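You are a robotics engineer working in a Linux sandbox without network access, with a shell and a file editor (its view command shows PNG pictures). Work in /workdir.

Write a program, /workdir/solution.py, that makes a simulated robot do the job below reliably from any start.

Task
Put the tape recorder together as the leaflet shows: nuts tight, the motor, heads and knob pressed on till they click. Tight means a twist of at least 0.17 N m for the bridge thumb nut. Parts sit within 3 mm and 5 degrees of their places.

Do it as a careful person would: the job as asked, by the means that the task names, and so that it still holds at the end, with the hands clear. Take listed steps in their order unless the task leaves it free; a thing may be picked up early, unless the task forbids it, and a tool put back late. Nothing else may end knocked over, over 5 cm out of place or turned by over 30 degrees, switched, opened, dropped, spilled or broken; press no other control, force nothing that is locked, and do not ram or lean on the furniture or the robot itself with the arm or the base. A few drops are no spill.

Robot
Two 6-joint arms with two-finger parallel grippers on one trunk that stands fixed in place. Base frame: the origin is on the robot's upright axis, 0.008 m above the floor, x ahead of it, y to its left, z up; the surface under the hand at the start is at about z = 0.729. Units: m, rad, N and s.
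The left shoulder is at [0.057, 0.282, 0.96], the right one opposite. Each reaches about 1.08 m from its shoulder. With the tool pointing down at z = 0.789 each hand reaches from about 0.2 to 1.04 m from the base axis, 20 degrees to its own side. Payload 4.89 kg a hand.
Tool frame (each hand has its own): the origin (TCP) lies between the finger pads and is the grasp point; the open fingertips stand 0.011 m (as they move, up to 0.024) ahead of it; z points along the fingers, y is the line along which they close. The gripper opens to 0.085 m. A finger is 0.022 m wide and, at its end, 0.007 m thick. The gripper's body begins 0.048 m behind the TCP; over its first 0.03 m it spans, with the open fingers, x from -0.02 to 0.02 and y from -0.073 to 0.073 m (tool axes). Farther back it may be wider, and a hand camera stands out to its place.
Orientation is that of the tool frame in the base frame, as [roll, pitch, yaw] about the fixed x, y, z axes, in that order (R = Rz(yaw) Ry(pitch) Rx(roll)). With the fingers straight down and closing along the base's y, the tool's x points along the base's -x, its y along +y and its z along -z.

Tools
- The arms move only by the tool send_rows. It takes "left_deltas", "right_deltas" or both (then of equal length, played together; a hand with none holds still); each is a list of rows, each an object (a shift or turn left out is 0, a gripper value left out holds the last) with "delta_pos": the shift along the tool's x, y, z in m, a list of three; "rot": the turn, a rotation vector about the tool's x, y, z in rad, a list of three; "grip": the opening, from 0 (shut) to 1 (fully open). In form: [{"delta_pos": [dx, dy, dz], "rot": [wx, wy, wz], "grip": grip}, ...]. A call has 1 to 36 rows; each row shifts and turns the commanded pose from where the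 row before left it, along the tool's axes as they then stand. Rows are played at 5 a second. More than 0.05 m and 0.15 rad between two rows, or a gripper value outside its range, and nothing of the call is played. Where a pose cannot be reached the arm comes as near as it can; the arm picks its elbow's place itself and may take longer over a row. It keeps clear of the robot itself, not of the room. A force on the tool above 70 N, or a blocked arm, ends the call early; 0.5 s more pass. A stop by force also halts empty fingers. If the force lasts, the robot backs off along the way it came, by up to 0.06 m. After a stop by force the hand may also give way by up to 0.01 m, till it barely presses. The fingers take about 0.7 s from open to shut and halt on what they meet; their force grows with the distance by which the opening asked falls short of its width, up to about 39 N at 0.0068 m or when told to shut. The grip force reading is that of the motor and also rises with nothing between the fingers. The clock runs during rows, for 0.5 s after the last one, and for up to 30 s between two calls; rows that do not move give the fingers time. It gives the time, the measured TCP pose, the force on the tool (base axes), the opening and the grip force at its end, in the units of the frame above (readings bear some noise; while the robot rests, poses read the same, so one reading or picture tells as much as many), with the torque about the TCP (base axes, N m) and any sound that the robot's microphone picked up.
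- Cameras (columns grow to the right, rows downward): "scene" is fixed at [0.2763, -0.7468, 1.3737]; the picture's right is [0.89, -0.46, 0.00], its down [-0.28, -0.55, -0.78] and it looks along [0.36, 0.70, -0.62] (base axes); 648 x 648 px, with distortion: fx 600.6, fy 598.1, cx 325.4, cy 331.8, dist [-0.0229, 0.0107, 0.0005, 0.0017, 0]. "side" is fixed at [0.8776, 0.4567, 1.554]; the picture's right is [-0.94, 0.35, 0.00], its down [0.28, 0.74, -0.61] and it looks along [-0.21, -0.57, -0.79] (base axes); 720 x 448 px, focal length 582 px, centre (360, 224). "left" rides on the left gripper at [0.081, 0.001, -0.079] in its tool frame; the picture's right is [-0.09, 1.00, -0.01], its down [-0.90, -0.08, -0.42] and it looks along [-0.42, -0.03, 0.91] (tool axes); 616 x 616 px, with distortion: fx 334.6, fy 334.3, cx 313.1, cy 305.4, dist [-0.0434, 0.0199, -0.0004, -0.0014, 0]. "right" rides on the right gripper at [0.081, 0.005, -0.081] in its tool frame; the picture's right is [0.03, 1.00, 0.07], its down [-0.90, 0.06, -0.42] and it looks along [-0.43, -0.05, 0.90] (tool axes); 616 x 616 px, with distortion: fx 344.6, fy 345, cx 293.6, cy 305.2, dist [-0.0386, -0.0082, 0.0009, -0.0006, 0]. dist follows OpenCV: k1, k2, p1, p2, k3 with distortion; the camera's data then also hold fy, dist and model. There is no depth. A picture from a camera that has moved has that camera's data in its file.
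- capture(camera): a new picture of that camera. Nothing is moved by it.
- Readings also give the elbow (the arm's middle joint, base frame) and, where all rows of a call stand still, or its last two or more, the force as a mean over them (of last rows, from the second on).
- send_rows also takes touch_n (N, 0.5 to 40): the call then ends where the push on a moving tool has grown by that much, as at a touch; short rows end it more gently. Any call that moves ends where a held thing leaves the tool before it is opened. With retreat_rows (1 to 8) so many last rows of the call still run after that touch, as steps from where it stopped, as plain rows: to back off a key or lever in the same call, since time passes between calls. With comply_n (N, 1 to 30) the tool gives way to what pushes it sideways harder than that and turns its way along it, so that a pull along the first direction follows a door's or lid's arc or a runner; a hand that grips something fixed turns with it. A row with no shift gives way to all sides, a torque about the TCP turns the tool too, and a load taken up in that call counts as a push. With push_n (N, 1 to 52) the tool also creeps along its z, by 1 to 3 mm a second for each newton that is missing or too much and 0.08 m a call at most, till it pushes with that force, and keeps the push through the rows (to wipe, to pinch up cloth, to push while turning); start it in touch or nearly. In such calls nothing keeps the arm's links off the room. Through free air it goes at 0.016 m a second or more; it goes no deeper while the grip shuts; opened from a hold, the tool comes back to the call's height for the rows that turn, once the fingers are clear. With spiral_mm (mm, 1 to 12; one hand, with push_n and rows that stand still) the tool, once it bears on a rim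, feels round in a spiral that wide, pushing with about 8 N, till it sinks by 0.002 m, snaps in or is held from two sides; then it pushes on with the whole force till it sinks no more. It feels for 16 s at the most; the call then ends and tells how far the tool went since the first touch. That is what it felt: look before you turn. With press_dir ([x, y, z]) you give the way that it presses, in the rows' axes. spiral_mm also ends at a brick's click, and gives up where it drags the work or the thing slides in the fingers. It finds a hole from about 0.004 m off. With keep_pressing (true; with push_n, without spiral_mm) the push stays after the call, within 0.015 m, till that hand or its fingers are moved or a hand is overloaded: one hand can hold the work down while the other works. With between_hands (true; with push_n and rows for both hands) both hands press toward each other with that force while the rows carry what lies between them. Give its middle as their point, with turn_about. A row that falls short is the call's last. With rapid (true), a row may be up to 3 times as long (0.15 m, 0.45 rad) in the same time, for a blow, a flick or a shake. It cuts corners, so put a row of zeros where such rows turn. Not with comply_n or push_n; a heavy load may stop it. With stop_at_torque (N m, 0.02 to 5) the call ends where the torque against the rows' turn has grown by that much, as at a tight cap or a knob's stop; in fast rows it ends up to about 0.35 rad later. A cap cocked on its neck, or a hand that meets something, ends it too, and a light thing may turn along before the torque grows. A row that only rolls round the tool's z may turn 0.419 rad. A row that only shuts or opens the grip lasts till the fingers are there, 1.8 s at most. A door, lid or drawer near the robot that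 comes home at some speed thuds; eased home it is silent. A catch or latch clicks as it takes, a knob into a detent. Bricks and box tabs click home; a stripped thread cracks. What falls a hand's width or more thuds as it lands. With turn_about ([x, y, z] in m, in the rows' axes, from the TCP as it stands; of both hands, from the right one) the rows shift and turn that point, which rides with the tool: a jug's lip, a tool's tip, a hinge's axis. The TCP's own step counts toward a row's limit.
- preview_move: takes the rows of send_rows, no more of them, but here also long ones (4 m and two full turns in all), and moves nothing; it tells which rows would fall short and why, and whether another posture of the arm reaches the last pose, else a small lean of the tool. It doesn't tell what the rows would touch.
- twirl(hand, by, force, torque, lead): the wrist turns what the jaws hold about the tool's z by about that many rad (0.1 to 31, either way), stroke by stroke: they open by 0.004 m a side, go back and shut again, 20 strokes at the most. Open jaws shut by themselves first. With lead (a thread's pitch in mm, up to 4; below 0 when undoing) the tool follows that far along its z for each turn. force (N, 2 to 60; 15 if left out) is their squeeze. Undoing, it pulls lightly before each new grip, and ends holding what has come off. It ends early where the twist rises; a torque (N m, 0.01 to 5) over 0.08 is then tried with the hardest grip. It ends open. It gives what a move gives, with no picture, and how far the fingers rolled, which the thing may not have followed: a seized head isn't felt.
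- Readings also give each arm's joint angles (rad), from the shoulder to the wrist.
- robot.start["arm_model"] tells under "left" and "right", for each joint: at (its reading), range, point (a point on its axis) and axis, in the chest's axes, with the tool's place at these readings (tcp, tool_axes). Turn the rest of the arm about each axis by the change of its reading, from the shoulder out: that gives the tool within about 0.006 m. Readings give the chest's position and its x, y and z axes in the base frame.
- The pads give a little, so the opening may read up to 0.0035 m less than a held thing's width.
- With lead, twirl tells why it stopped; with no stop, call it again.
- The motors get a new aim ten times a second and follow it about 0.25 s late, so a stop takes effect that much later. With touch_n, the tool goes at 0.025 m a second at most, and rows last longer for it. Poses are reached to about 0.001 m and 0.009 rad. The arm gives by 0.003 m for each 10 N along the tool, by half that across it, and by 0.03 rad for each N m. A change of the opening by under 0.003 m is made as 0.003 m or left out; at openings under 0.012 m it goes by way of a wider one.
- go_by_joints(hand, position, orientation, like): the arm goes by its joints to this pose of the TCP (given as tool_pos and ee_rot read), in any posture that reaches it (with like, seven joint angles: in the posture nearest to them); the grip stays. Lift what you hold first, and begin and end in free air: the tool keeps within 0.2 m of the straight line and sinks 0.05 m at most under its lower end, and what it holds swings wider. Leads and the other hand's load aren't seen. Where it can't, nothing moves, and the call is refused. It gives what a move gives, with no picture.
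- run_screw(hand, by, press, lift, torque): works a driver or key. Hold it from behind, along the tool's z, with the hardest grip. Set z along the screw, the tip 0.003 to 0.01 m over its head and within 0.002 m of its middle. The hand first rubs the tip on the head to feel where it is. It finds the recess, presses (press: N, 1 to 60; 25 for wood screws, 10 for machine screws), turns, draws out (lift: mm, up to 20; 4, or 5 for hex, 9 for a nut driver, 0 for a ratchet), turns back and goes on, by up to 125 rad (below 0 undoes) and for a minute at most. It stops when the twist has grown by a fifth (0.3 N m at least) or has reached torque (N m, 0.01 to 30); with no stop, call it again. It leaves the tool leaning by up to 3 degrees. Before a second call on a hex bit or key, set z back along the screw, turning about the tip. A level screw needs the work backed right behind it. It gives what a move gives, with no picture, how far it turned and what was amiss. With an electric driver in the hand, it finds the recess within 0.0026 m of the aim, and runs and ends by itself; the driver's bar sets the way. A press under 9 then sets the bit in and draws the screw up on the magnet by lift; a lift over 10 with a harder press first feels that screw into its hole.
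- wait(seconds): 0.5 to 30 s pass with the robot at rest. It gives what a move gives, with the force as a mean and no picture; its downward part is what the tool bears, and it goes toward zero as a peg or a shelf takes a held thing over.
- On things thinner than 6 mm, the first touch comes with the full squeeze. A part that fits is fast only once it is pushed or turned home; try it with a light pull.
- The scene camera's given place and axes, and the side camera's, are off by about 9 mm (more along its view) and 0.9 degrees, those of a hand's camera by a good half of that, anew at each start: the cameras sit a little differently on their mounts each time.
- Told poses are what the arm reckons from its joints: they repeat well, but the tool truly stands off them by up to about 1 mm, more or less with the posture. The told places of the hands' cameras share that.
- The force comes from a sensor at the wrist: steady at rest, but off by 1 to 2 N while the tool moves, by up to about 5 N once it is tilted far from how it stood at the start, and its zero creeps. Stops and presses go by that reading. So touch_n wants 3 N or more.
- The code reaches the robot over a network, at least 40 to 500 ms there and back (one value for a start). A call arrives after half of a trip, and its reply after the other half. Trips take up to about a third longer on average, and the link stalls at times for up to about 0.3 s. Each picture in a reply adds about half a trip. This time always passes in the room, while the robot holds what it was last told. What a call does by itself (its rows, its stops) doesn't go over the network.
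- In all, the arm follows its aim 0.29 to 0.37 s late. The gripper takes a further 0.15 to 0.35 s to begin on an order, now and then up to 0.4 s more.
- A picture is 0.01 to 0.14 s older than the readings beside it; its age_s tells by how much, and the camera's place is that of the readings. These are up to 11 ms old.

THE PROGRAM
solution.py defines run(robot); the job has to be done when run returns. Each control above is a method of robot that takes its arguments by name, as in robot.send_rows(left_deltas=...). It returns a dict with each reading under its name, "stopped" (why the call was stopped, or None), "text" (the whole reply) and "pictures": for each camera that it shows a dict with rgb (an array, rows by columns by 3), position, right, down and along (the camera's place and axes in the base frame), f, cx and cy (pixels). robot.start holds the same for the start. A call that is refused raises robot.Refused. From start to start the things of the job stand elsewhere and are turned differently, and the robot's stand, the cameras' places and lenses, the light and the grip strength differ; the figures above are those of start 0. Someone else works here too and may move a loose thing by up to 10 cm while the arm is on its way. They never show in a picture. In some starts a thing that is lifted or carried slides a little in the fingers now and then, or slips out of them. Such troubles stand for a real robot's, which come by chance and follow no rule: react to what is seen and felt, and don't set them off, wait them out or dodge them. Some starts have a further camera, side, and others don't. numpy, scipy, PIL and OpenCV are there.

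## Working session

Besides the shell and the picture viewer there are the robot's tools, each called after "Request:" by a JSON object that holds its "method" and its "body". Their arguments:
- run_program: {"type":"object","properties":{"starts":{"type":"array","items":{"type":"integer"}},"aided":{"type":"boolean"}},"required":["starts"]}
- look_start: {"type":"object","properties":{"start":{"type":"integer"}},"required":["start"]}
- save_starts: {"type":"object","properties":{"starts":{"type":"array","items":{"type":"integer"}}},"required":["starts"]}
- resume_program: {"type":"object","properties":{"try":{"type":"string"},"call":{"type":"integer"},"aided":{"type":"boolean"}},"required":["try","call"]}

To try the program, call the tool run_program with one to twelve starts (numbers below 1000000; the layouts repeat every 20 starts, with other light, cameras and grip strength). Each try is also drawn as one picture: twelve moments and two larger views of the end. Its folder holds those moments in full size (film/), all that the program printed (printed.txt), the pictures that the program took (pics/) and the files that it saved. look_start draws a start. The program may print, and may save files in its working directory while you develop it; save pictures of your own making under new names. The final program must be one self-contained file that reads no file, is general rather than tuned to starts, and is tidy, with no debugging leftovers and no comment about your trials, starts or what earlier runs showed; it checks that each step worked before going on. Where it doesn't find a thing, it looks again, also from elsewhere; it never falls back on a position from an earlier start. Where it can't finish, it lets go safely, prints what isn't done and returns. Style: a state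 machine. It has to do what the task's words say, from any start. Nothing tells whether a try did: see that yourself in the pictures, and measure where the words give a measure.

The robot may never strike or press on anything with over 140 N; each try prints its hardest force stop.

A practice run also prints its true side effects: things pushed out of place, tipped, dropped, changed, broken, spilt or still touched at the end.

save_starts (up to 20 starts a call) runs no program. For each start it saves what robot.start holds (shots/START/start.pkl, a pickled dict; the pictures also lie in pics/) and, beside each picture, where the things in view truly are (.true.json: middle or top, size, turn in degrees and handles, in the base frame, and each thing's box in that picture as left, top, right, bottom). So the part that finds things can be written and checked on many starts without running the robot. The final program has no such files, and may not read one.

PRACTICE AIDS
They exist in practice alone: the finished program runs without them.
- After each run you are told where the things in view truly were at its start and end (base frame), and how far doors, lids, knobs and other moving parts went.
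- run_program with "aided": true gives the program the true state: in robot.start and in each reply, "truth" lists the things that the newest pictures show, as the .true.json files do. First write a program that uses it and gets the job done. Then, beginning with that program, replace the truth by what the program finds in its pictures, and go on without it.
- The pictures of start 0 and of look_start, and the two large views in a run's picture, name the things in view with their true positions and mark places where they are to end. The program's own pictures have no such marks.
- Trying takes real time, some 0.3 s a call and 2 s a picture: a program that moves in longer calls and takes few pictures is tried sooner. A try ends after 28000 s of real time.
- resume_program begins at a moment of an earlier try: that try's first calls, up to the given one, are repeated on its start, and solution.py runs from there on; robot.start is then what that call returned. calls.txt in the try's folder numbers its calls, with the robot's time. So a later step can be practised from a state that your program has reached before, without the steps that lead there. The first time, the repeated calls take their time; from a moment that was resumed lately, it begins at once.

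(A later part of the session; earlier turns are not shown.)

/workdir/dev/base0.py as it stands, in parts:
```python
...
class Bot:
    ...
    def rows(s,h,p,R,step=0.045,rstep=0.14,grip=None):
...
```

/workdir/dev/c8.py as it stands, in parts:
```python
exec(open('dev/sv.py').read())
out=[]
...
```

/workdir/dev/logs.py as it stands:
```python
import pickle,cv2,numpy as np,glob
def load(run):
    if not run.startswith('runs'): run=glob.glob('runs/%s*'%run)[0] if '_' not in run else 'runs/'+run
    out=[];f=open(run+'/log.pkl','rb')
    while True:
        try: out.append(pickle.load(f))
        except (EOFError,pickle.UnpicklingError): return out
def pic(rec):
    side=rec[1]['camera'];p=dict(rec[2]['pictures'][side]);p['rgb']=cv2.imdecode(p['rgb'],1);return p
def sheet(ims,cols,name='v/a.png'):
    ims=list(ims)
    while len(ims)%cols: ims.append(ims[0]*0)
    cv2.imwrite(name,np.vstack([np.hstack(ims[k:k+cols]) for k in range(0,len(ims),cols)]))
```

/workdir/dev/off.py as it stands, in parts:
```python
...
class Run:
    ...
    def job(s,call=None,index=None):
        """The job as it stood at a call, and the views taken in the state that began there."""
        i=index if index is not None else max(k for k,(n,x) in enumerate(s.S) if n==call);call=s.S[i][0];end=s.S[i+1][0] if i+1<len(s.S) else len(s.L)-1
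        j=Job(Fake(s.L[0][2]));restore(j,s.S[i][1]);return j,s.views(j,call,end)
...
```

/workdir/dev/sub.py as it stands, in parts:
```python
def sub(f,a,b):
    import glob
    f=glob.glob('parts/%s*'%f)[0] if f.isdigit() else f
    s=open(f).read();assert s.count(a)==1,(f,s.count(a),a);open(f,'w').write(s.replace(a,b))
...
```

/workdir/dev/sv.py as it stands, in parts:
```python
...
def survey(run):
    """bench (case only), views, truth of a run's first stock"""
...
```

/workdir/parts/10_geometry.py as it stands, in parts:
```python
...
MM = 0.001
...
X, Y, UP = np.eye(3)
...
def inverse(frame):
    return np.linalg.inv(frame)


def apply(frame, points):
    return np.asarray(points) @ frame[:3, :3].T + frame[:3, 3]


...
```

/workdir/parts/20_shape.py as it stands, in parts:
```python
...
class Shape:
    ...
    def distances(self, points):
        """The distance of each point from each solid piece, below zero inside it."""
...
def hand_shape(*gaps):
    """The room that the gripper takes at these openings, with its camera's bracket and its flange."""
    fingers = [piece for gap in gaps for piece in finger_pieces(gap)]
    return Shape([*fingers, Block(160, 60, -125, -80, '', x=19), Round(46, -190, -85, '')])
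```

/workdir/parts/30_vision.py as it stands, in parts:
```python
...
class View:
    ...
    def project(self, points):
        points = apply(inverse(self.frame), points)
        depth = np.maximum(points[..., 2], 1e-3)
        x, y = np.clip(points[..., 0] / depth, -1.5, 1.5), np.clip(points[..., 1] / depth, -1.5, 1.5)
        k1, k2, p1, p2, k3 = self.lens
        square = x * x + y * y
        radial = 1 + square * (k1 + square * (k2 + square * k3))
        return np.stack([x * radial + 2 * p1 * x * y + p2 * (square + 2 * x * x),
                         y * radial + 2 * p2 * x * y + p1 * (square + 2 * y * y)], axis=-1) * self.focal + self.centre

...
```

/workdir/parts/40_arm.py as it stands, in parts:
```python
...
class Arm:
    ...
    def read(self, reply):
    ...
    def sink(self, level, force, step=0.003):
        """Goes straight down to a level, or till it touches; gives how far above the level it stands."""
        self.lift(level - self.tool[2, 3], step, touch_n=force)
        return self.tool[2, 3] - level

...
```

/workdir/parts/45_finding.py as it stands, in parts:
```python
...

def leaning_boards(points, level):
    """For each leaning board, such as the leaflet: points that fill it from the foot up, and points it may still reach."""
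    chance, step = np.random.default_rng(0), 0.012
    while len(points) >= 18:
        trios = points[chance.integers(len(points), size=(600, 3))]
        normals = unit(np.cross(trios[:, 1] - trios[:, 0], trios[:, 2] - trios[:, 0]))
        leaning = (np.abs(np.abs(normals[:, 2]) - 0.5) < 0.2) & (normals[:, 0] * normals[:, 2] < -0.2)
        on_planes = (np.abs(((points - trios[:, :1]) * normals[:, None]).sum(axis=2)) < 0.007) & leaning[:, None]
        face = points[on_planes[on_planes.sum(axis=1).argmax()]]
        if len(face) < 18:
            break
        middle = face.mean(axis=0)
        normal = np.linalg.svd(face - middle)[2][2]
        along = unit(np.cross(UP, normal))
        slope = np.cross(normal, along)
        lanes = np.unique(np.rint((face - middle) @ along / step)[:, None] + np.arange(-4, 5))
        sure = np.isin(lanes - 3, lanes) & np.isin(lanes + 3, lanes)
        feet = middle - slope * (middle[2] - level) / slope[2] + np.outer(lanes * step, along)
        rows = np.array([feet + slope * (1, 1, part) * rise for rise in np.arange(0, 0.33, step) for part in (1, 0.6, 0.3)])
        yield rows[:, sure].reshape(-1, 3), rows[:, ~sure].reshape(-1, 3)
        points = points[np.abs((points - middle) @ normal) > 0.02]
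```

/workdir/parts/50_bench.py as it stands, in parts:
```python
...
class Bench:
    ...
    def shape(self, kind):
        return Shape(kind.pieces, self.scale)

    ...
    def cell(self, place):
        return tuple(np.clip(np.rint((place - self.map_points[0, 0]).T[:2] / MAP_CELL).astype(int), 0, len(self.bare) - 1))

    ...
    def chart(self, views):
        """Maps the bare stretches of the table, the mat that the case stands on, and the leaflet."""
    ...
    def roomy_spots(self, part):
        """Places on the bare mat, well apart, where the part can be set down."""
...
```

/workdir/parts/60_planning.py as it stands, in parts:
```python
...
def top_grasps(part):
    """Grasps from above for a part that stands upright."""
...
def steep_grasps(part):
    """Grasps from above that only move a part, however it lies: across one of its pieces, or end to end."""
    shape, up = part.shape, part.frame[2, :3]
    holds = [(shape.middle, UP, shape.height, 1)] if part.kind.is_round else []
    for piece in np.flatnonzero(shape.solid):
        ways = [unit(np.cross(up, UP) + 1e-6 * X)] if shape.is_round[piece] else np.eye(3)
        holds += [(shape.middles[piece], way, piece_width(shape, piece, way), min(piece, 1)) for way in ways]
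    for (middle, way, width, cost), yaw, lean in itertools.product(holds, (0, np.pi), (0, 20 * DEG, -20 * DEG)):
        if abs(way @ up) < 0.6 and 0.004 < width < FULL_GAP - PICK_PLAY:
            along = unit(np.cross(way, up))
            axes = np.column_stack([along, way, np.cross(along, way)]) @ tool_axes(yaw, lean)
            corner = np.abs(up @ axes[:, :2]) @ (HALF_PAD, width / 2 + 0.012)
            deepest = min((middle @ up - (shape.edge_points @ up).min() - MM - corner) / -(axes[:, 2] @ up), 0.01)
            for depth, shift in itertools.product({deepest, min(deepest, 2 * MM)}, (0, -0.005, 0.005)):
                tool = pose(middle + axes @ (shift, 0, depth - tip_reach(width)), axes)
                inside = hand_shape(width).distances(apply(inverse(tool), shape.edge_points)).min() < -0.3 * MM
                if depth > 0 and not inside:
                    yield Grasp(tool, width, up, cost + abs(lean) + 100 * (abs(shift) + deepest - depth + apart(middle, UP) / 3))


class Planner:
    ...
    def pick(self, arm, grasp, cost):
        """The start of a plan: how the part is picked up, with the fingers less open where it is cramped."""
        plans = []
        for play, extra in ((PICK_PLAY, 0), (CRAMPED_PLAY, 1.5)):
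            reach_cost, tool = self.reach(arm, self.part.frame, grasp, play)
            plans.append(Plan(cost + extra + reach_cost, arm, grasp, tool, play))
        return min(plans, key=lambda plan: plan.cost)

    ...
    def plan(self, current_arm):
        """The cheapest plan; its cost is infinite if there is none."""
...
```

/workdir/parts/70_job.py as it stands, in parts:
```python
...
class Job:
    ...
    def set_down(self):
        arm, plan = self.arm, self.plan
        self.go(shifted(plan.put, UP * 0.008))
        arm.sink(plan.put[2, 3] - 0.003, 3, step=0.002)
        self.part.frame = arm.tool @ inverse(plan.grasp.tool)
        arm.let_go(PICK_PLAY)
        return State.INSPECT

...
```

```bash
cd /workdir && grep -n "platter" runs/022_start201/trace.txt | cut -c1-220 | head -20; echo; grep -n "head" runs/022_start211/trace.txt | cut -c1-240; cat dev/off.py
```

```text
25:210 t427 platter CHOOSE>INSPECT: 
26:210 t447 platter INSPECT>GRASP: loc s0.67 (0.0 0.3 -0.0) tilt 0 turn 0; plan 0.0 left seat g0.0 lean 0>0 0s TRUE (0.2 0.1 0.3) t0 y0
27:220 t466 platter GRASP>AIM: fit plat (-0.2 -0.2 -0.0) <0.0 -0.2 -0.1>; s0.63 TRUE (-0.1 -0.8 7.3) t0 y0
28:228 t482 platter AIM>INSERT: case (-0.2 0.2 -0.1) 0.1 s0.74 ; case (-0.0 -0.0 -0.0) -0.0 s0.73 ; held s0.44 (0.0 -0.0 0.0) TRUE (0.7 -0.1 0.2) t1 y0
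29:237 t491 platter INSERT>CHECK: settle1 (-0.2 0.1 0.0); sink 2.9T TRUE (0.2 -0.6 0.3) t0 y0
30:240 t503 platter CHECK>CHOOSE: case (0.1 -0.2 0.2) -0.0 s0.64 ; fit plat (-0.4 0.1 0.8) <-0.2 0.0 -0.0>; s0.53
31:248 t503 platter CHOOSE>INSPECT: 
32:248 t518 platter INSPECT>INSPECT: loc s0.64 (-0.1 0.1 0.7) tilt 0 turn 0; plan inf 3s TRUE (-0.3 0.3 -0.0) t0 y0
33:256 t538 platter INSPECT>INSPECT: loc s0.65 (-0.1 0.2 -0.4) tilt 0 turn 0; plan inf 3s TRUE (-0.2 0.1 0.4) t0 y0
34:264 t558 platter INSPECT>TAKE_STOCK: loc s0.64 (-0.1 -0.0 0.2) tilt 0 turn 0; plan inf 3s TRUE (-0.1 0.1 0.1) t0 y0
35:272 t661 platter TAKE_STOCK>CHOOSE: case (-0.2 0.0 0.1) 0.1 s0.67 ; stock 12 thum 0.71 thum 0.67 plat 0.67 knob 0.66 empt 0.60 full 0.58 pinc 0.57 play 0.56 tape 0.50 tape 0.50 brid 0.49 eras 0.48
36:330 t661 platter CHOOSE>INSPECT: 
37:330 t705 platter INSPECT>GRASP: loc s0.63 (0.4 0.1 -0.4) tilt 0 turn 1; plan 0.2 right seat g0.0 lean 0>0 0s TRUE (-0.6 -0.0 0.7) t0 y0
38:338 t723 platter GRASP>AIM: fit plat (0.3 -0.0 -0.0) <0.0 -0.0 0.0>; s0.64 TRUE (-0.3 0.2 8.7) t0 y0
39:346 t739 platter AIM>INSERT: case (0.2 -0.0 -0.3) -0.1 s0.69 ; case (0.1 -0.0 -0.1) 0.0 s0.69 ; held s0.49 (-0.0 -0.0 0.1) TRUE (0.4 -0.3 0.6) t0 y0
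40:355 t747 platter INSERT>CHECK: settle1 (-0.2 0.1 -0.4); sink 2.5 TRUE (0.4 0.3 0.9) t0 y0
41:358 t760 platter CHECK>CHOOSE: case (0.2 0.1 -0.0) -0.0 s0.64 ; fit plat (-0.0 -0.1 0.7) <0.1 -0.8 0.0>; s0.52

59:491 t1009 play head CHOOSE>INSPECT: 
60:491 t1032 play head INSPECT>GRASP: loc s0.59 (0.2 -0.5 0.5) tilt 91 turn 1; plan 6.8 right mat g0.0 lean 0>0 1s TRUE (-0.3 0.9 -0.0) t90 y0
61:503 t1054 play head GRASP>SET_DOWN: fit play (0.1 -0.0 0.0) <-0.0 0.0 0.5>; s0.65 TRUE (0.8 0.9 8.0) t90 y0
62:511 t1067 play head SET_DOWN>INSPECT: sink 2.1T TRUE (0.4 0.2 0.4) t90 y0
63:516 t1087 play head INSPECT>GRASP: loc s0.61 (0.3 -0.0 0.2) tilt 91 turn 2; plan 3.5 right mat g0.1 lean 41>50 1s TRUE (0.1 0.2 0.2) t90 y-1
64:528 t1108 play head GRASP>SET_DOWN: fit play (0.0 0.1 -0.0) <0.7 -0.1 0.9>; s0.44 TRUE (1.2 0.1 8.2) t90 y0
65:536 t1119 play head SET_DOWN>INSPECT: sink 3.8T TRUE (0.6 -0.2 -1.2) t0 y-1
66:541 t1141 play head INSPECT>GRASP: loc s0.62 (-0.1 -0.3 -1.6) tilt 0 turn 1; plan 0.4 right seat g0.0 lean 0>1 0s TRUE (0.7 0.1 0.4) t0 y0
67:553 t1161 play head GRASP>AIM: fit play (0.3 0.0 0.0) <-0.0 0.0 1.4>; s0.53 TRUE (1.0 0.1 8.4) t0 y179
68:561 t1176 play head AIM>INSERT: case (-0.1 -0.0 0.1) -0.1 s0.60 ; case (0.2 0.1 -0.1) 0.1 s0.64 ; fit brid (0.1 0.1 0.2) <-0.3 -0.2 -0.1>; held s0.46 (-0.7 -0.0 -0.1) TRUE (0.6 1.0 0.6) t1 y179
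69:571 t1190 play head INSERT>CHECK: settle1 (0.2 -0.4 -0.2); sink 7.5T; push14 dz-1.4 F[-2.  1. 14.]; HEARD snap; push22 dz-3.8 F[-1.  1. 17.] CLICK TRUE (0.5 0.7 -0.3) t1 y-179
70:577 t1202 play head CHECK>CHOOSE: case (-0.1 0.1 0.0) -0.0 s0.58 ; fit play (0.2 -0.0 0.2) <-0.1 -0.3 0.2>; s0.46
71:585 t1202 erase head CHOOSE>INSPECT: 
72:585 t1225 erase head INSPECT>GRASP: loc s0.59 (-0.1 0.4 0.6) tilt 90 turn 1; plan 7.0 right mat g0.3 lean 20>20 1s TRUE (0.8 0.7 -0.2) t90 y0
73:597 t1243 erase head GRASP>SET_DOWN: fit eras (0.2 0.1 -0.1) <0.1 -0.1 0.2>; s0.73 TRUE (0.0 0.9 6.8) t90 y0
74:605 t1252 erase head SET_DOWN>INSPECT: sink 3.6T TRUE (0.3 0.9 -0.2) t90 y0
75:610 t1272 erase head INSPECT>GRASP: loc s0.68 (0.0 0.2 -0.1) tilt 90 turn 1; plan 3.5 right mat g0.1 lean 49>41 0s TRUE (0.2 0.7 -0.1) t90 y0
76:622 t1291 erase head GRASP>SET_DOWN: fit eras (0.4 -0.1 0.5) <0.2 0.1 -0.3>; s0.59 TRUE (0.9 1.2 6.9) t90 y0
77:630 t1303 erase head SET_DOWN>INSPECT: sink 3.6T TRUE (1.2 -0.1 0.2) t0 y0
78:635 t1323 erase head INSPECT>GRASP: loc s0.66 (0.1 0.0 0.1) tilt 1 turn 179; plan 0.4 right seat g0.0 lean 1>1 0s TRUE (1.1 -0.1 0.2) t0 y179
79:647 t1340 erase head GRASP>AIM: fit eras (0.1 0.0 0.0) <-0.0 0.1 0.8>; s0.83 TRUE (0.1 0.1 7.2) t0 y0
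80:655 t1354 erase head AIM>INSERT: case (-0.2 -0.2 0.2) -0.1 s0.58 ; case (0.3 -0.1 -0.1) 0.1 s0.66 ; fit brid (-0.1 -0.0 -0.1) <-0.1 0.1 0.0>; held s0.40 (-0.1 -0.0 0.0) TRUE (0.7 0.4 0.3) t1 y0
81:664 t1367 erase head INSERT>CHECK: settle1 (-0.1 0.3 0.4); sink 7.1T; HEARD snap; push14 dz-4.2 F[ 2.  2. 13.] CLICK TRUE (0.5 0.3 0.9) t0 y0
82:669 t1380 erase head CHECK>CHOOSE: case (-0.2 0.2 0.1) -0.0 s0.57 ; fit eras (0.1 0.1 -0.3) <0.4 -0.0 0.4>; s0.53
import os;os.environ['OMP_NUM_THREADS']='1';os.environ['OPENBLAS_NUM_THREADS']='1'
import glob,sys,time
exec(open('dev/logs.py').read())
for _f in sorted(glob.glob('parts/*.py')): exec(compile(open(_f).read(),_f,'exec'))
np.set_printoptions(precision=2,suppress=True,linewidth=200)
SURVEYS=sorted(glob.glob('runs/00[67]_start*'),key=lambda r:int(r.split('start')[1]))
NAMES={'case':CASE,'head bridge':BRIDGE,'flywheel':FLYWHEEL,'motor':MOTOR,'platter':PLATTER,'nut':NUT,'guide':GUIDE,'knob':KNOB,'idler':IDLER,'pinch':ROLLER,'erase':ERASE_HEAD,'play':PLAY_HEAD,'full':FULL_REEL,'empty':EMPTY_REEL}
class Fake:
    def __init__(s,start): s.start=start
def replay(run):
    L=load(run);rb=Fake(L[0][2]);arms={s:Arm(rb,s) for s in('left','right')};views=[];truth=[]
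    for i,r in enumerate(L):
        if 'refused' in r[2]: continue
        for t in r[2].get('truth') or []:
            if not any(u['name']==t['name'] and apart(u['centre'],t['centre'])<.01 for u in truth): truth.append(t)
        if r[0]=='capture':
            p=pic(r);v=View(p,arms[r[1]['camera']],4*MM);v.raw=p['rgb'];v.call=i;v.truth=r[2].get('truth');views.append(v)
        elif 'left_tool_pos' in r[2]:
            for a in arms.values(): a.read(r[2])
    return arms,views,truth
def kind_of(t): return next((k for n,k in NAMES.items() if n in t['name']),None)
def true_scale(truth): return [t for t in truth if 'case' in t['name']][0]['size'][0]/.232
def true_frame(t,s):
    k=kind_of(t);R=turn(UP*t['yaw']*DEG)
    if k is MOTOR: R=turn(UP*(t['yaw']-90)*DEG)@turn(X*t['tilt']*DEG)
    elif k in(ERASE_HEAD,PLAY_HEAD): R=R@turn(X*t['tilt']*DEG)
    return pose(np.array(t['centre'])-R@Shape(k.pieces,s).middle,R)
def draw(thing,v,size=400,pad=12,blockers=(),text='',margin=4*MM):
    v.finger_margin=margin;p,sl,off,w=edge_terms(thing,v,2,blockers);uv=v.project(p);al=v.project(thing.outline(v.eye)[0])
    c=(al.min(0)+al.max(0))/2;r=(al.max(0)-al.min(0)).max()/2+pad;s=size/2/r
    M=np.array([[-s,0,size/2+s*c[0]],[0,-s,size/2+s*c[1]]])
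    im=cv2.warpAffine(v.raw[:,:,::-1].copy(),M,(size,size),flags=cv2.INTER_CUBIC);im=(255*(im/255.)**.75).astype(np.uint8)
    for q,x in zip(uv@M[:,:2].T+M[:,2],w*EDGE_NOISE**2): cv2.circle(im,tuple(np.round(q*16).astype(int)),18,(0,255,0) if x>.3 else (255,0,255),-1,cv2.LINE_AA,4)
    cv2.putText(im,text,(3,14),0,.5,(0,0,0),3);cv2.putText(im,text,(3,14),0,.5,(0,255,255),1)
    return im
def setup(run):
    arms,views,truth=replay(run);F,sc,cal=pickle.load(open('dev/calib.pkl','rb'))[run]
    for k,a in arms.items(): a.camera_fix=cal[k][0];learn_mat_colour(a,views,F[2,3])
    return arms,views,truth,Thing(CASE,Shape(CASE.pieces,sc),F),sc
def measure_dims(kind,G,pieces,frame,sc,views,blockers=(),free=(2,2,2,3,3,3),sig=1.,reaches=(3,3,2,2,2,2),margin=4*MM):
    keys=list(G);vals=np.zeros(6+len(keys));first=frame
    for reach in reaches:
        P={k:G[k]+d for k,d in zip(keys,vals[6:])};sh=Shape(pieces(P),sc);shs=[Shape(pieces(dict(P,**{k:P[k]+1e-4})),sc) for k in keys];terms=[]
        for v in views:
            eye=apply(inverse(frame),v.eye);p,w=sh.edges(eye);W=apply(frame,p);ok=~sh.hides(p,eye)&v.shows(W,margin)&in_sight(W,v.eye,blockers)
            sl,off,wt=v.measure(W[ok],w[ok]@frame[:3,:3].T,reach)
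            J=[((apply(frame,s2.edges(eye)[0])-W)[ok]*sl).sum(1)/1e-4 if len(s2.edges(eye)[0])==len(p) else 0*off for s2 in shs]
            terms.append((np.column_stack([motion_columns(W[ok],sl,first),*J]),off,wt))
        vals=solve(terms,vals,np.r_[np.array(free)*np.repeat((MM,DEG),3),[sig]*len(keys)]);frame=first@motion(vals)
    return P,Thing(kind,sh,frame)
KINDS={k.name:k for k in NAMES.values()}
def bench_of(n):
    b=Bench();b.level,b.scale,b.bare,b.mat,(b.boards,b.fringes),T=pickle.load(open('dev/bench%s.pkl'%n,'rb'))
    T=[Thing(KINDS[k],b.shape(KINDS[k]),f) for k,f in T];b.assembly=T[:1];b.loose=T[1:];return b
def srun(n): return next(r for r in SURVEYS if r.endswith('start%s'%n))
exec(open('dev/tail.py').read().split('NOTES=[]')[0])
def snaps(run):
    f=open('runs/%s/snaps.pkl'%run,'rb');out=[]
    try:
        while True: out.append(pickle.load(f))
    except (EOFError,pickle.UnpicklingError): return out
class Run:
    def __init__(s,run): s.name=run;s.L=load(run);s.S=snaps(run);s.T=open('runs/%s/trace.txt'%run).read().split('\n')
    def job(s,call=None,index=None):
        """The job as it stood at a call, and the views taken in the state that began there."""
        i=index if index is not None else max(k for k,(n,x) in enumerate(s.S) if n==call);call=s.S[i][0];end=s.S[i+1][0] if i+1<len(s.S) else len(s.L)-1
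        j=Job(Fake(s.L[0][2]));restore(j,s.S[i][1]);return j,s.views(j,call,end)
    def views(s,j,a,b):
        V=[];held=[x.held_gap for x in j.arms]
        for x in j.arms: x.held_gap=None
        for i in range(max(a-1,0),b+1):
            r=s.L[i]
            if r[0]=='capture' and i>a: p=pic(r);v=View(p,j.arms[r[1]['camera']=='right'],4*MM);v.raw=p['rgb'];v.call=i;v.truth=r[2].get('truth');V.append(v)
            elif r[0]!='capture' and 'left_tool_pos' in r[2]:
                for x in j.arms: x.read(r[2])
        for x,h in zip(j.arms,held): x.held_gap=h
        return V
```

```bash
cd /workdir && python dev/calls.py 022_start217 413-419 | cut -c1-330; echo; python dev/calls.py 022_start217 428-434| cut -c1-330; echo;  python dev/calls.py 022_start217 447-455| cut -c1-330; echo; python dev/calls.py 022_start217 290-295| cut -c1-330; python dev/calls.py 022_start217 388-393| cut -c1-330
```

```text
414 l1 d[-0. -0.  0.] r[ 0.  0. -0.] g[] -> [693.4 247.  884.1] [  -9.8  -17.  -120.2] F [-0.4  0.9  0.5] Tz0.06 gap 85.2 0N  
415 l5 d[-16.3 -52.3 -33.2] r[ -5.7  20.1 -32.1] g[21.6] -> [658.2 197.  863. ] [  0.1   0.2 -87.3] F [-0.5  0.2  0.4] Tz0.01 gap 22.0 0N  
416 l12 d[ -0.5  -0.4 -59.8] r[ 0.  -0.2  0.1] g[] touch=7 -> [658.5 197.1 803. ] [ -0.3  -0.1 -87.3] F [-0.8 -0.1  0.7] Tz0.01 gap 22.0 0N  
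417 wait secon=0.5 -> [658.6 197.2 803.1] [ -0.3  -0.1 -87.3] F [-0.7  0.   0.6] Tz0.01 gap 22.0 0N  
418 capture
419 l7 d[ -0.3  -0.1 -30.9] r[-0.3 -0.2  0.1] g[] touch=6 -> [658.  196.7 776. ] [  0.3  -0.1 -87.3] F [-0.8 -0.1  1.7] Tz0.01 gap 22.0 0N stopped in row 7 (left hand):  

429 l1 d[ 0.  0. -0.] r[ 0. -0. -0.] g[] -> [691.8 247.5 883.9] [  -9.6  -16.8 -120.1] F [-0.3  0.8  0.8] Tz0.05 gap 85.2 0N  
430 l5 d[-42.4 -63.1 -35. ] r[ -5.5  19.8 -32.1] g[21.6] -> [628.7 195.9 863.8] [  0.    0.  -87.6] F [-0.9  0.3  0.5] Tz0.00 gap 21.2 0N  
431 l13 d[ -0.6  -0.4 -60.7] r[ 0.   0.  -0.2] g[] touch=7 -> [628.6 196.  801.7] [ -0.1  -0.1 -87.1] F [-0.6  0.1  0.8] Tz0.02 gap 21.2 0N  
432 wait secon=0.5 -> [628.7 195.9 801.7] [ -0.1  -0.1 -87.1] F [-0.9  0.   0.6] Tz0.01 gap 21.2 0N  
433 capture
434 l6 d[ -0.7  -0.3 -29.3] r[-0.1 -0.1  0.3] g[] touch=6 -> [628.2 195.1 776. ] [ -0.1  -0.  -87.6] F [-0.8  0.4  1.1] Tz0.01 gap 21.2 0N stopped in row 6 (left hand):  

448 capture
449 l6 d[  0.2   0.5 -29.2] r[-0.  -0.2  0.3] g[] touch=6 -> [656.4 204.6 778.2] [  0.9 -19.8 -87.5] F [-1.2  0.2  6.4] Tz-0.03 gap 21.6 0N  
450 l1 d[0. 0. 0.] r[0. 0. 0.] g[0.6] -> [656.8 205.1 778.4] [  0.9 -19.7 -87.5] F [-0.6  1.2  6.6] Tz0.00 gap 9.6 41N  
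451 l3 d[0. 0. 8.] r[ 0. -0.  0.] g[] -> [656.2 205.3 784.2] [  0.9 -19.7 -87.4] F [-0.1  0.7  0.1] Tz0.00 gap 9.6 40N  
452 l3 d[-0.  -0.  40.9] r[0. 0. 0.] g[] -> [655.8 204.9 825.7] [  0.8 -19.7 -87.5] F [-0.1  0.8 -0.4] Tz0.00 gap 9.6 41N  
453 l12 d[ 4.6 29.  -0.6] r[-19.8   0.1 -54. ] g[] -> [676.9 228.2 824.9] [ 16.8  -9.8 -29.9] F [-0.6  0.5  1.2] Tz-0.01 gap 9.6 41N  
454 l9 d[ -0.9  -0.3 -41. ] r[-0.  -0.1  0.1] g[] touch=7 -> [675.7 227.9 798.5] [ 17.  -10.  -29.8] F [0.1 0.6 3.3] Tz0.01 gap 10.0 41N stopped in row 8 (left hand):  
455 l3 d[ 0. -0. 20.] r[-0.  0. -0.] g[] -> [675.4 227.9 818.6] [ 16.8 -10.  -29.9] F [-0.4  0.2  0.4] Tz-0.01 gap 10.0 40N  

291 r7 d[  0.1   0.  -33.9] r[ 0.  -0.1  0.3] g[] touch=6 -> [507.1  49.4 778.3] [-1.2 -0.1 88.3] F [1.1 0.2 0.3] Tz-0.01 gap 57.2 0N  
292 r1 d[0. 0. 0.] r[0. 0. 0.] g[35.9] -> [507.2  49.1 778.2] [-1.4  0.3 88.3] F [ 0.3 -0.5  0.6] Tz0.01 gap 44.9 33N  
293 r3 d[0. 0. 8.] r[-0.  0.  0.] g[] -> [507.1  49.  786.5] [-1.4  0.3 88.3] F [ 0.7 -0.6 -1.1] Tz-0.02 gap 44.9 33N  
294 r2 d[ 0.   0.1 29.3] r[-0.  0.  0.] g[] -> [506.8  48.8 815.6] [-1.4  0.2 88.3] F [ 0.7 -0.2 -1.7] Tz-0.02 gap 44.9 33N  
295 r13 d[102.3 -27.1  46.4] r[ 1.6 -1.  83.9] g[] -> [569.1  40.3 855. ] [-0.3  0.4 42.8] F [ 0.5  0.  -0.3] Tz-0.01 gap 36.0 0N stopped in row 9 (right hand): 
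389 l7 d[  0.5  -0.5 -33.7] r[ 0.1 -0.3 -0.1] g[] touch=6 -> [709.9 233.5 768.3] [-0.2  0.7 29.2] F [-0.4  0.   0.7] Tz0.01 gap 49.1 0N  
390 l1 d[0. 0. 0.] r[0. 0. 0.] g[35.9] -> [709.9 233.4 768.7] [ 0.   0.7 29.2] F [-0.8 -0.1  1.7] Tz-0.01 gap 44.9 34N  
391 l3 d[ 0. -0.  8.] r[-0. -0.  0.] g[] -> [710.4 233.3 776. ] [-0.1  0.8 29.2] F [-0.9 -0.1 -1.1] Tz0.00 gap 44.9 34N  
392 l3 d[-0.  -0.  39.7] r[0. 0. 0.] g[] -> [709.9 233.5 816.2] [-0.1  0.8 29.2] F [-0.7  0.1 -1.3] Tz0.00 gap 44.9 34N  
393 l20 d[ -78.6 -224.5   45.8] r[ 0.8 -0.  24.7] g[] -> [675.6 142.8 857.6] [ 0.2  0.3 19.4] F [-0.4  0.1  0.4] Tz0.00 gap 36.4 0N stopped in row 10 (left hand): 
```

```bash
cd /workdir && cat dev/logs.py | head -40; cat dev/sub.py; cat > dev/t1.py <<'E'
exec(open('dev/off.py').read())
R=Run('022_start217');j,V=R.job(405)
j2,_=R.job(413)
P=j2.planner
for g in top_grasps(j2.part):
    print(g.cost,[ (round(P.pick(a,g,0).cost,1)) for a in j2.arms])
R2=Run('022_start201');j,V2=R2.job(256);b=j.bench
im=np.dstack([b.bare*120,b.mat*80+b.bare*120,b.bare*120]).astype(np.uint8)
im[b.cell(b.boards)]=(0,0,255);im[b.cell(b.fringes)]=(0,160,255)
for t in b.things: im[b.cell(t.corners)]=(255,255,0) if t is not j.part else (255,0,255)
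im=cv2.resize(im[::-1,::-1],(616,616),interpolation=cv2.INTER_NEAREST)
cv2.imwrite('v/a.png',np.hstack([V[0].raw[::-1,::-1,::-1],im]))
E
python dev/t1.py
```

```text
import pickle,cv2,numpy as np,glob
def load(run):
    if not run.startswith('runs'): run=glob.glob('runs/%s*'%run)[0] if '_' not in run else 'runs/'+run
    out=[];f=open(run+'/log.pkl','rb')
    while True:
        try: out.append(pickle.load(f))
        except (EOFError,pickle.UnpicklingError): return out
def pic(rec):
    side=rec[1]['camera'];p=dict(rec[2]['pictures'][side]);p['rgb']=cv2.imdecode(p['rgb'],1);return p
def sheet(ims,cols,name='v/a.png'):
    ims=list(ims)
    while len(ims)%cols: ims.append(ims[0]*0)
    cv2.imwrite(name,np.vstack([np.hstack(ims[k:k+cols]) for k in range(0,len(ims),cols)]))
def sub(f,a,b):
    import glob
    f=glob.glob('parts/%s*'%f)[0] if f.isdigit() else f
    s=open(f).read();assert s.count(a)==1,(f,s.count(a),a);open(f,'w').write(s.replace(a,b))
def cut(f,a,b,new):
    import glob
    f=glob.glob('parts/%s*'%f)[0];s=open(f).read();i=s.index(a);k=s.index(b,i);open(f,'w').write(s[:i]+new+s[k:])
0.0 [inf, inf]
0.4000000000000001 [inf, inf]
0.4000000000000001 [inf, inf]
0.8000000000000002 [inf, inf]
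0.8000000000000002 [inf, inf]
6.123233995736766e-17 [inf, inf]
0.40000000000000013 [inf, inf]
0.40000000000000013 [inf, inf]
0.8000000000000003 [inf, inf]
0.8000000000000003 [inf, inf]
```

View /workdir/v/a.png

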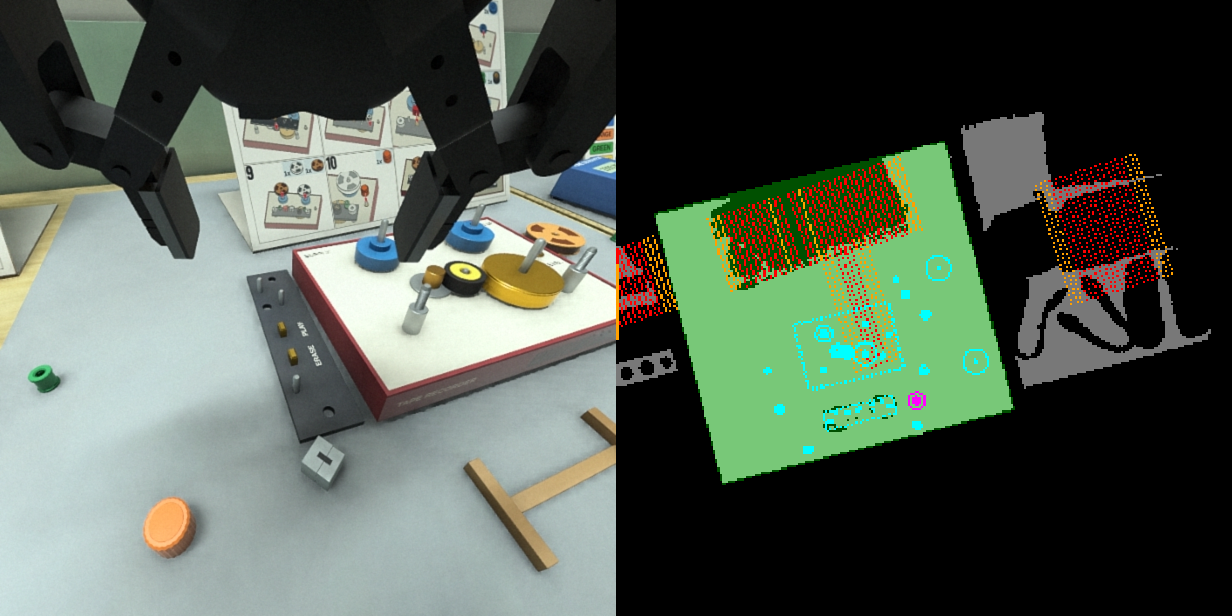

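```bash
cd /workdir && cat dev/sv.py && cat > /tmp/e.py <<'E'
exec(open('dev/sub.py').read())
sub('60',"""                inside = hand_shape(width).distances(apply(inverse(tool), shape.edge_points)).min() < -0.3 * MM
                if depth > 0 and not inside:
""","""                free = min(hand_shape(width).distances(apply(inverse(tool), shape.edge_points)).min(),
                           shape.distances(apply(tool, hand_shape(width + MM).edge_points + UP * MM)).min())
                if depth > 0 and free > -0.3 * MM:
""")
sub('45',"""def leaning_boards(points, level):""","""def leans_back(normals):
    \"\"\"Whether planes slant away from the robot, as something set up to be read does.\"\"\"
    return (np.abs(np.abs(normals[..., 2]) - 0.5) < 0.2) & (normals[..., 0] * normals[..., 2] < -0.2)


def leaning_boards(points, level):""")
sub('45',"""        leaning = (np.abs(np.abs(normals[:, 2]) - 0.5) < 0.2) & (normals[:, 0] * normals[:, 2] < -0.2)
        on_planes = (np.abs(((points - trios[:, :1]) * normals[:, None]).sum(axis=2)) < 0.007) & leaning[:, None]
""","""        on_planes = np.abs(((points - trios[:, :1]) * normals[:, None]).sum(axis=2)) < 0.007
        on_planes &= leans_back(normals)[:, None]
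""")
sub('45',"""        yield rows[:, sure].reshape(-1, 3), rows[:, ~sure].reshape(-1, 3)
        points = points[np.abs((points - middle) @ normal) > 0.02]""","""        if leans_back(normal):
            yield rows[:, sure].reshape(-1, 3), rows[:, ~sure].reshape(-1, 3)
        points = points[np.abs((points - middle) @ normal) > 0.02]""")
E
python /tmp/e.py; cat > dev/t2.py <<'E'
exec(open('dev/sv.py').read())
ims=[]
for r in sorted(glob.glob('runs/019*')+glob.glob('runs/022*')):
    b,views,truth=survey(r);b.chart(views)
    im=np.dstack([b.bare*120,b.mat*80+b.bare*120,b.bare*120]).astype(np.uint8)
    im[b.cell(b.boards)]=(0,0,255);im[b.cell(b.fringes)]=(0,160,255)
    for t in b.assembly: im[b.cell(t.corners)]=(255,255,0)
    im=im[::-1,::-1][50:240].copy();cv2.putText(im,r[-3:],(3,14),0,.5,(255,255,255),1);ims.append(im)
sheet(ims,5)
E
time python dev/t2.py
```

```text
exec(open('dev/off.py').read())
def survey(run):
    """bench (case only), views, truth of a run's first stock"""
    if run[5:8] in('006','007'):
        arms,views,truth,case,sc=setup(run);b=Bench();b.level=case.frame[2,3];b.scale=sc;b.assembly=[case]
    else:
        R=Run(run[5:]);i=next(k for k,(n,s) in enumerate(R.S) if s['state']=='TAKE_STOCK');j=Job(Fake(R.L[0][2]));restore(j,R.S[i][1]);views=R.views(j,0,R.S[i][0])[-14:];b=j.bench;truth=[]
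        for v in views:
            for t in v.truth or []:
                if not any(u['name']==t['name'] and apart(u['centre'],t['centre'])<.01 for u in truth): truth.append(t)
    return b,views,truth
ALL=SURVEYS+sorted(glob.glob('runs/01[789]_start*'))
real	0m31.531s
user	0m36.914s
sys	0m2.093s
```

View /workdir/v/a.png

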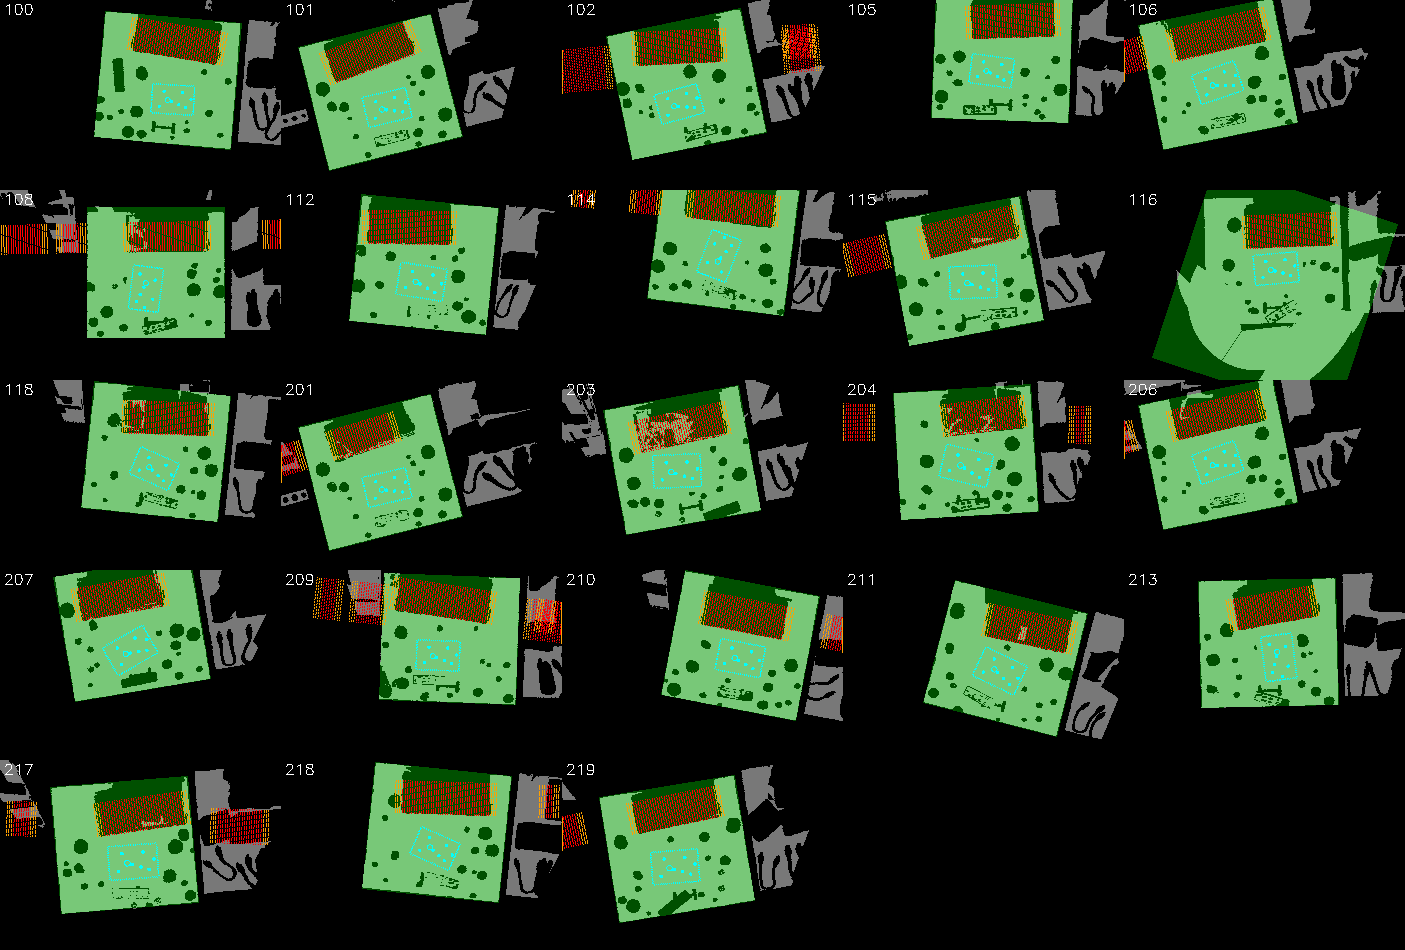

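```bash
cd /workdir && grep -h "SET_DOWN>INSPECT" runs/019*/trace.txt runs/022*/trace.txt | grep -o "sink [-0-9.]*T\?" | sort | uniq -c | awk '{printf "%s:%s ",$3,$1}'; cat > dev/t3.py <<'E'
exec(open('dev/sv.py').read())
R=Run('019_start116');i=next(k for k,(n,s) in enumerate(R.S) if s['state']=='INSPECT');j,_=R.job(index=i);b=j.bench
_,views,_=survey('runs/019_start116')
im=np.dstack([b.bare*120,b.mat*80+b.bare*120,b.bare*120]).astype(np.uint8)
im[b.cell(b.boards)]=(0,0,255)
for t in b.things: im[b.cell(t.corners)]=(255,255,0)
for s in b.roomy_spots(j.part): cv2.circle(im,b.cell(s)[::-1],2,(255,0,255),-1)
im=cv2.resize(im[::-1,::-1],(616,616),interpolation=cv2.INTER_NEAREST)
sc=cv2.resize(cv2.imread(sorted(glob.glob('runs/019_start116/film/*'))[0]),(616,616))
cv2.imwrite('v/a.png',np.hstack([sc,im]))
E
python dev/t3.py; ls runs/019_start116 runs/019_start116/film
```

```text
1.1:1 1.2:2 1.2T:1 1.5T:1 1.7T:2 2.1T:3 2.2T:3 2.3T:3 2.4T:4 2.5T:3 2.6T:5 2.7T:5 2.8T:2 2.9T:2 3.0T:4 3.1T:6 3.2T:3 3.3T:1 3.4T:1 3.5T:2 3.6T:5 3.7T:2 3.8T:2 3.9T:3 4.0T:2 4.1T:5 4.2T:2 4.4T:2 4.6T:2 4.7T:4 4.9T:1 5.1T:1 5.2T:1 5.4T:1 6.1T:1 runs/019_start116:
calls.txt
film
film.png
log.pkl
pics
printed.txt
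snaps.pkl
solution.py
trace.txt

runs/019_start116/film:
00_0s.png
01_48s.png
02_122s.png
03_176s.png
04_274s.png
05_428s.png
06_656s.png
07_855s.png
08_1055s.png
09_1238s.png
10_1526s.png
11_1840s.png
```

View /workdir/v/a.png

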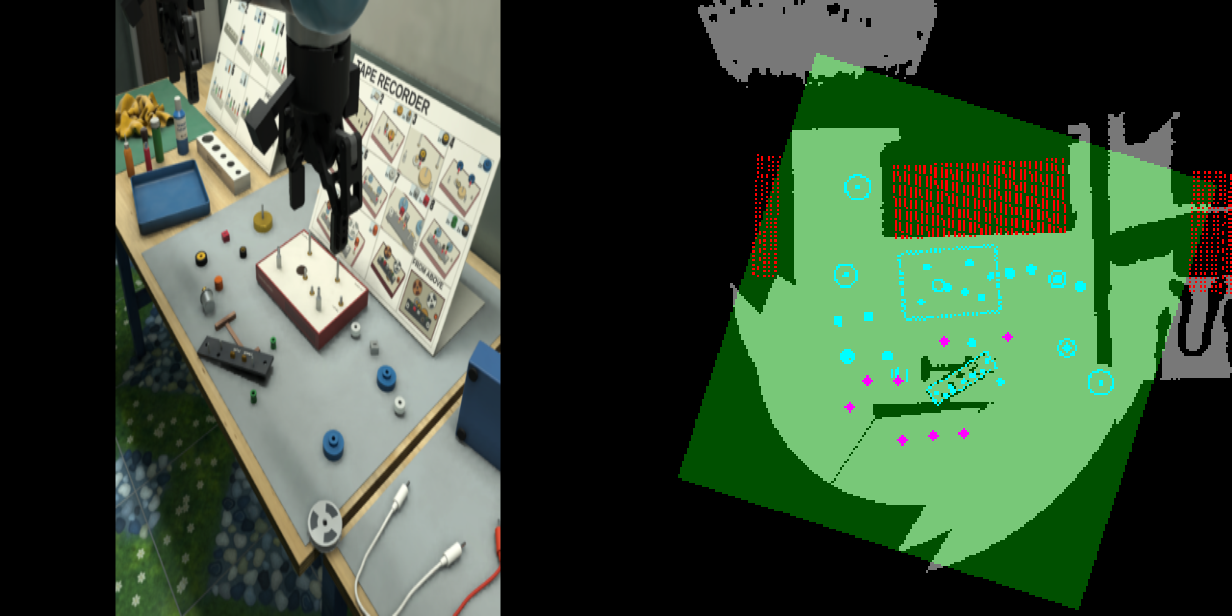

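```bash
cd /workdir && cat > dev/t3b.py <<'E'
exec(open('dev/sv.py').read())
_,views,_=survey('runs/019_start116')
sheet([cv2.resize(v.raw[::-1,::-1,::-1],(330,330),interpolation=cv2.INTER_AREA) for v in (views[3],views[4],views[10],views[11])],4)
E
python dev/t3b.py
```

```text
(no output)
```

View /workdir/v/a.png

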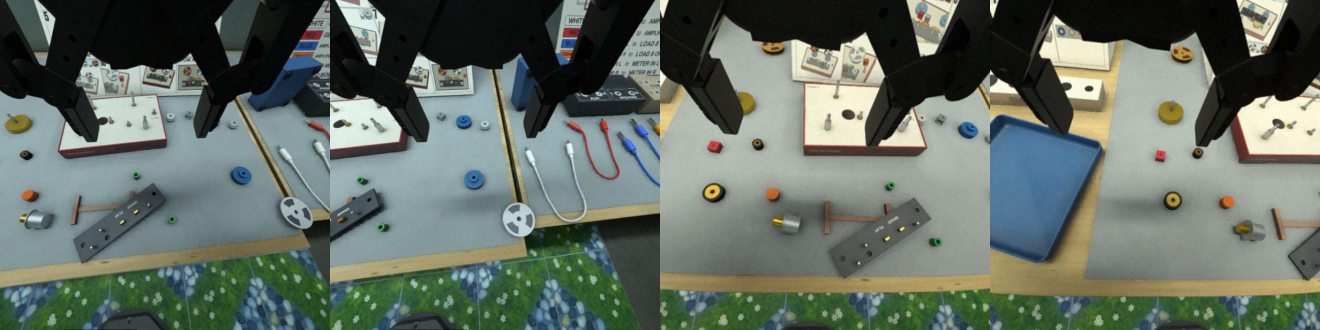

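```bash
cd /workdir && cat > /tmp/e.py <<'E'
exec(open('dev/sub.py').read())
sub('30',"        square = x * x + y * y\n","        square = np.minimum(x * x + y * y, 2)  # the lens model holds only as far as the picture's corners\n")
sub('70',"""        arm.sink(plan.put[2, 3] - 0.003, 3, step=0.002)
        self.part.frame""","""        if arm.sink(plan.put[2, 3] - 0.012, 3, step=0.002) < 0.002 and not arm.stopped:
            raise Blocked
        self.part.frame""")
E
python /tmp/e.py; cat > dev/t4.py <<'E'
exec(open('dev/logs.py').read())
import json
for r in sorted(glob.glob('runs/019*')+glob.glob('runs/022*')):
    f=open(r+'/log.pkl','rb');out={}
    for _ in range(40):
        x=pickle.load(f)
        if x[0]=='capture':
            p=x[2]['pictures'][x[1]['camera']];k=p['dist'];rr=np.linspace(0,2,400);d=rr*(1+k[0]*rr**2+k[1]*rr**4)
            c=np.hypot(max(p['cx'],616-p['cx']),max(p['cy'],616-p['cy']))/p['f']
            out[x[1]['camera']]='k%.3f %.3f corner %.2f r2 %.2f edge %.0f'%(k[0],k[1],c,rr[np.argmax(d>c)]**2,1.5*(1+2*k[0]+4*k[1])*p['f'])
    print(r[-3:],*out.values())
E
python dev/t4.py; python dev/t2.py
```

```text
100 k-0.052 0.020 corner 1.41 r2 2.08 edge 457 k0.017 -0.010 corner 1.33 r2 1.78 edge 493
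101 k0.002 -0.004 corner 1.54 r2 2.46 edge 436 k0.016 -0.005 corner 1.47 r2 2.13 edge 463
102 k0.017 -0.006 corner 1.68 r2 2.84 edge 400 k-0.034 0.018 corner 1.41 r2 2.00 edge 471
105 k-0.038 0.007 corner 1.59 r2 2.80 edge 393 k-0.008 0.004 corner 1.36 r2 1.86 edge 488
106 k-0.009 -0.003 corner 1.47 r2 2.34 edge 445 k0.003 -0.003 corner 1.59 r2 2.61 edge 431
108 k-0.030 0.004 corner 1.43 r2 2.26 edge 448 k-0.043 0.007 corner 1.55 r2 2.72 edge 403
112 k-0.002 0.002 corner 1.53 r2 2.32 edge 441 k-0.055 0.003 corner 1.27 r2 1.97 edge 470
114 k0.009 -0.009 corner 1.59 r2 2.82 edge 415 k-0.019 -0.005 corner 1.49 r2 2.64 edge 435
115 k-0.025 -0.000 corner 1.44 r2 2.37 edge 438 k-0.011 0.017 corner 1.60 r2 2.28 edge 436
116 k0.015 -0.025 corner 1.40 r2 2.56 edge 448 k-0.025 0.008 corner 1.64 r2 2.72 edge 401
118 k0.006 -0.005 corner 1.35 r2 1.86 edge 487 k0.017 0.002 corner 1.34 r2 1.70 edge 513
201 k0.001 -0.011 corner 1.48 r2 2.54 edge 431 k0.004 0.003 corner 1.47 r2 2.08 edge 455
203 k-0.033 0.013 corner 1.63 r2 2.65 edge 404 k0.002 -0.001 corner 1.50 r2 2.26 edge 441
204 k-0.055 0.011 corner 1.28 r2 1.87 edge 482 k-0.011 -0.013 corner 1.37 r2 2.26 edge 452
206 k0.011 -0.014 corner 1.42 r2 2.23 edge 455 k-0.036 0.001 corner 1.39 r2 2.29 edge 439
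207 k-0.040 0.010 corner 1.49 r2 2.41 edge 433 k-0.007 0.022 corner 1.62 r2 2.22 edge 450
209 k-0.048 0.013 corner 1.28 r2 1.80 edge 490 k-0.041 0.002 corner 1.49 r2 2.69 edge 414
210 k-0.023 -0.002 corner 1.31 r2 1.90 edge 488 k0.016 -0.014 corner 1.50 r2 2.48 edge 434
211 k-0.059 0.021 corner 1.55 r2 2.51 edge 415 k-0.004 0.005 corner 1.52 r2 2.25 edge 439
213 k-0.059 0.032 corner 1.28 r2 1.69 edge 525 k-0.008 -0.001 corner 1.43 r2 2.13 edge 465
217 k0.012 -0.008 corner 1.50 r2 2.32 edge 454 k-0.022 0.005 corner 1.64 r2 2.80 edge 395
218 k-0.044 0.008 corner 1.41 r2 2.26 edge 439 k-0.019 -0.003 corner 1.39 r2 2.16 edge 452
219 k-0.028 0.016 corner 1.34 r2 1.80 edge 498 k-0.041 0.007 corner 1.53 r2 2.65 edge 413
```

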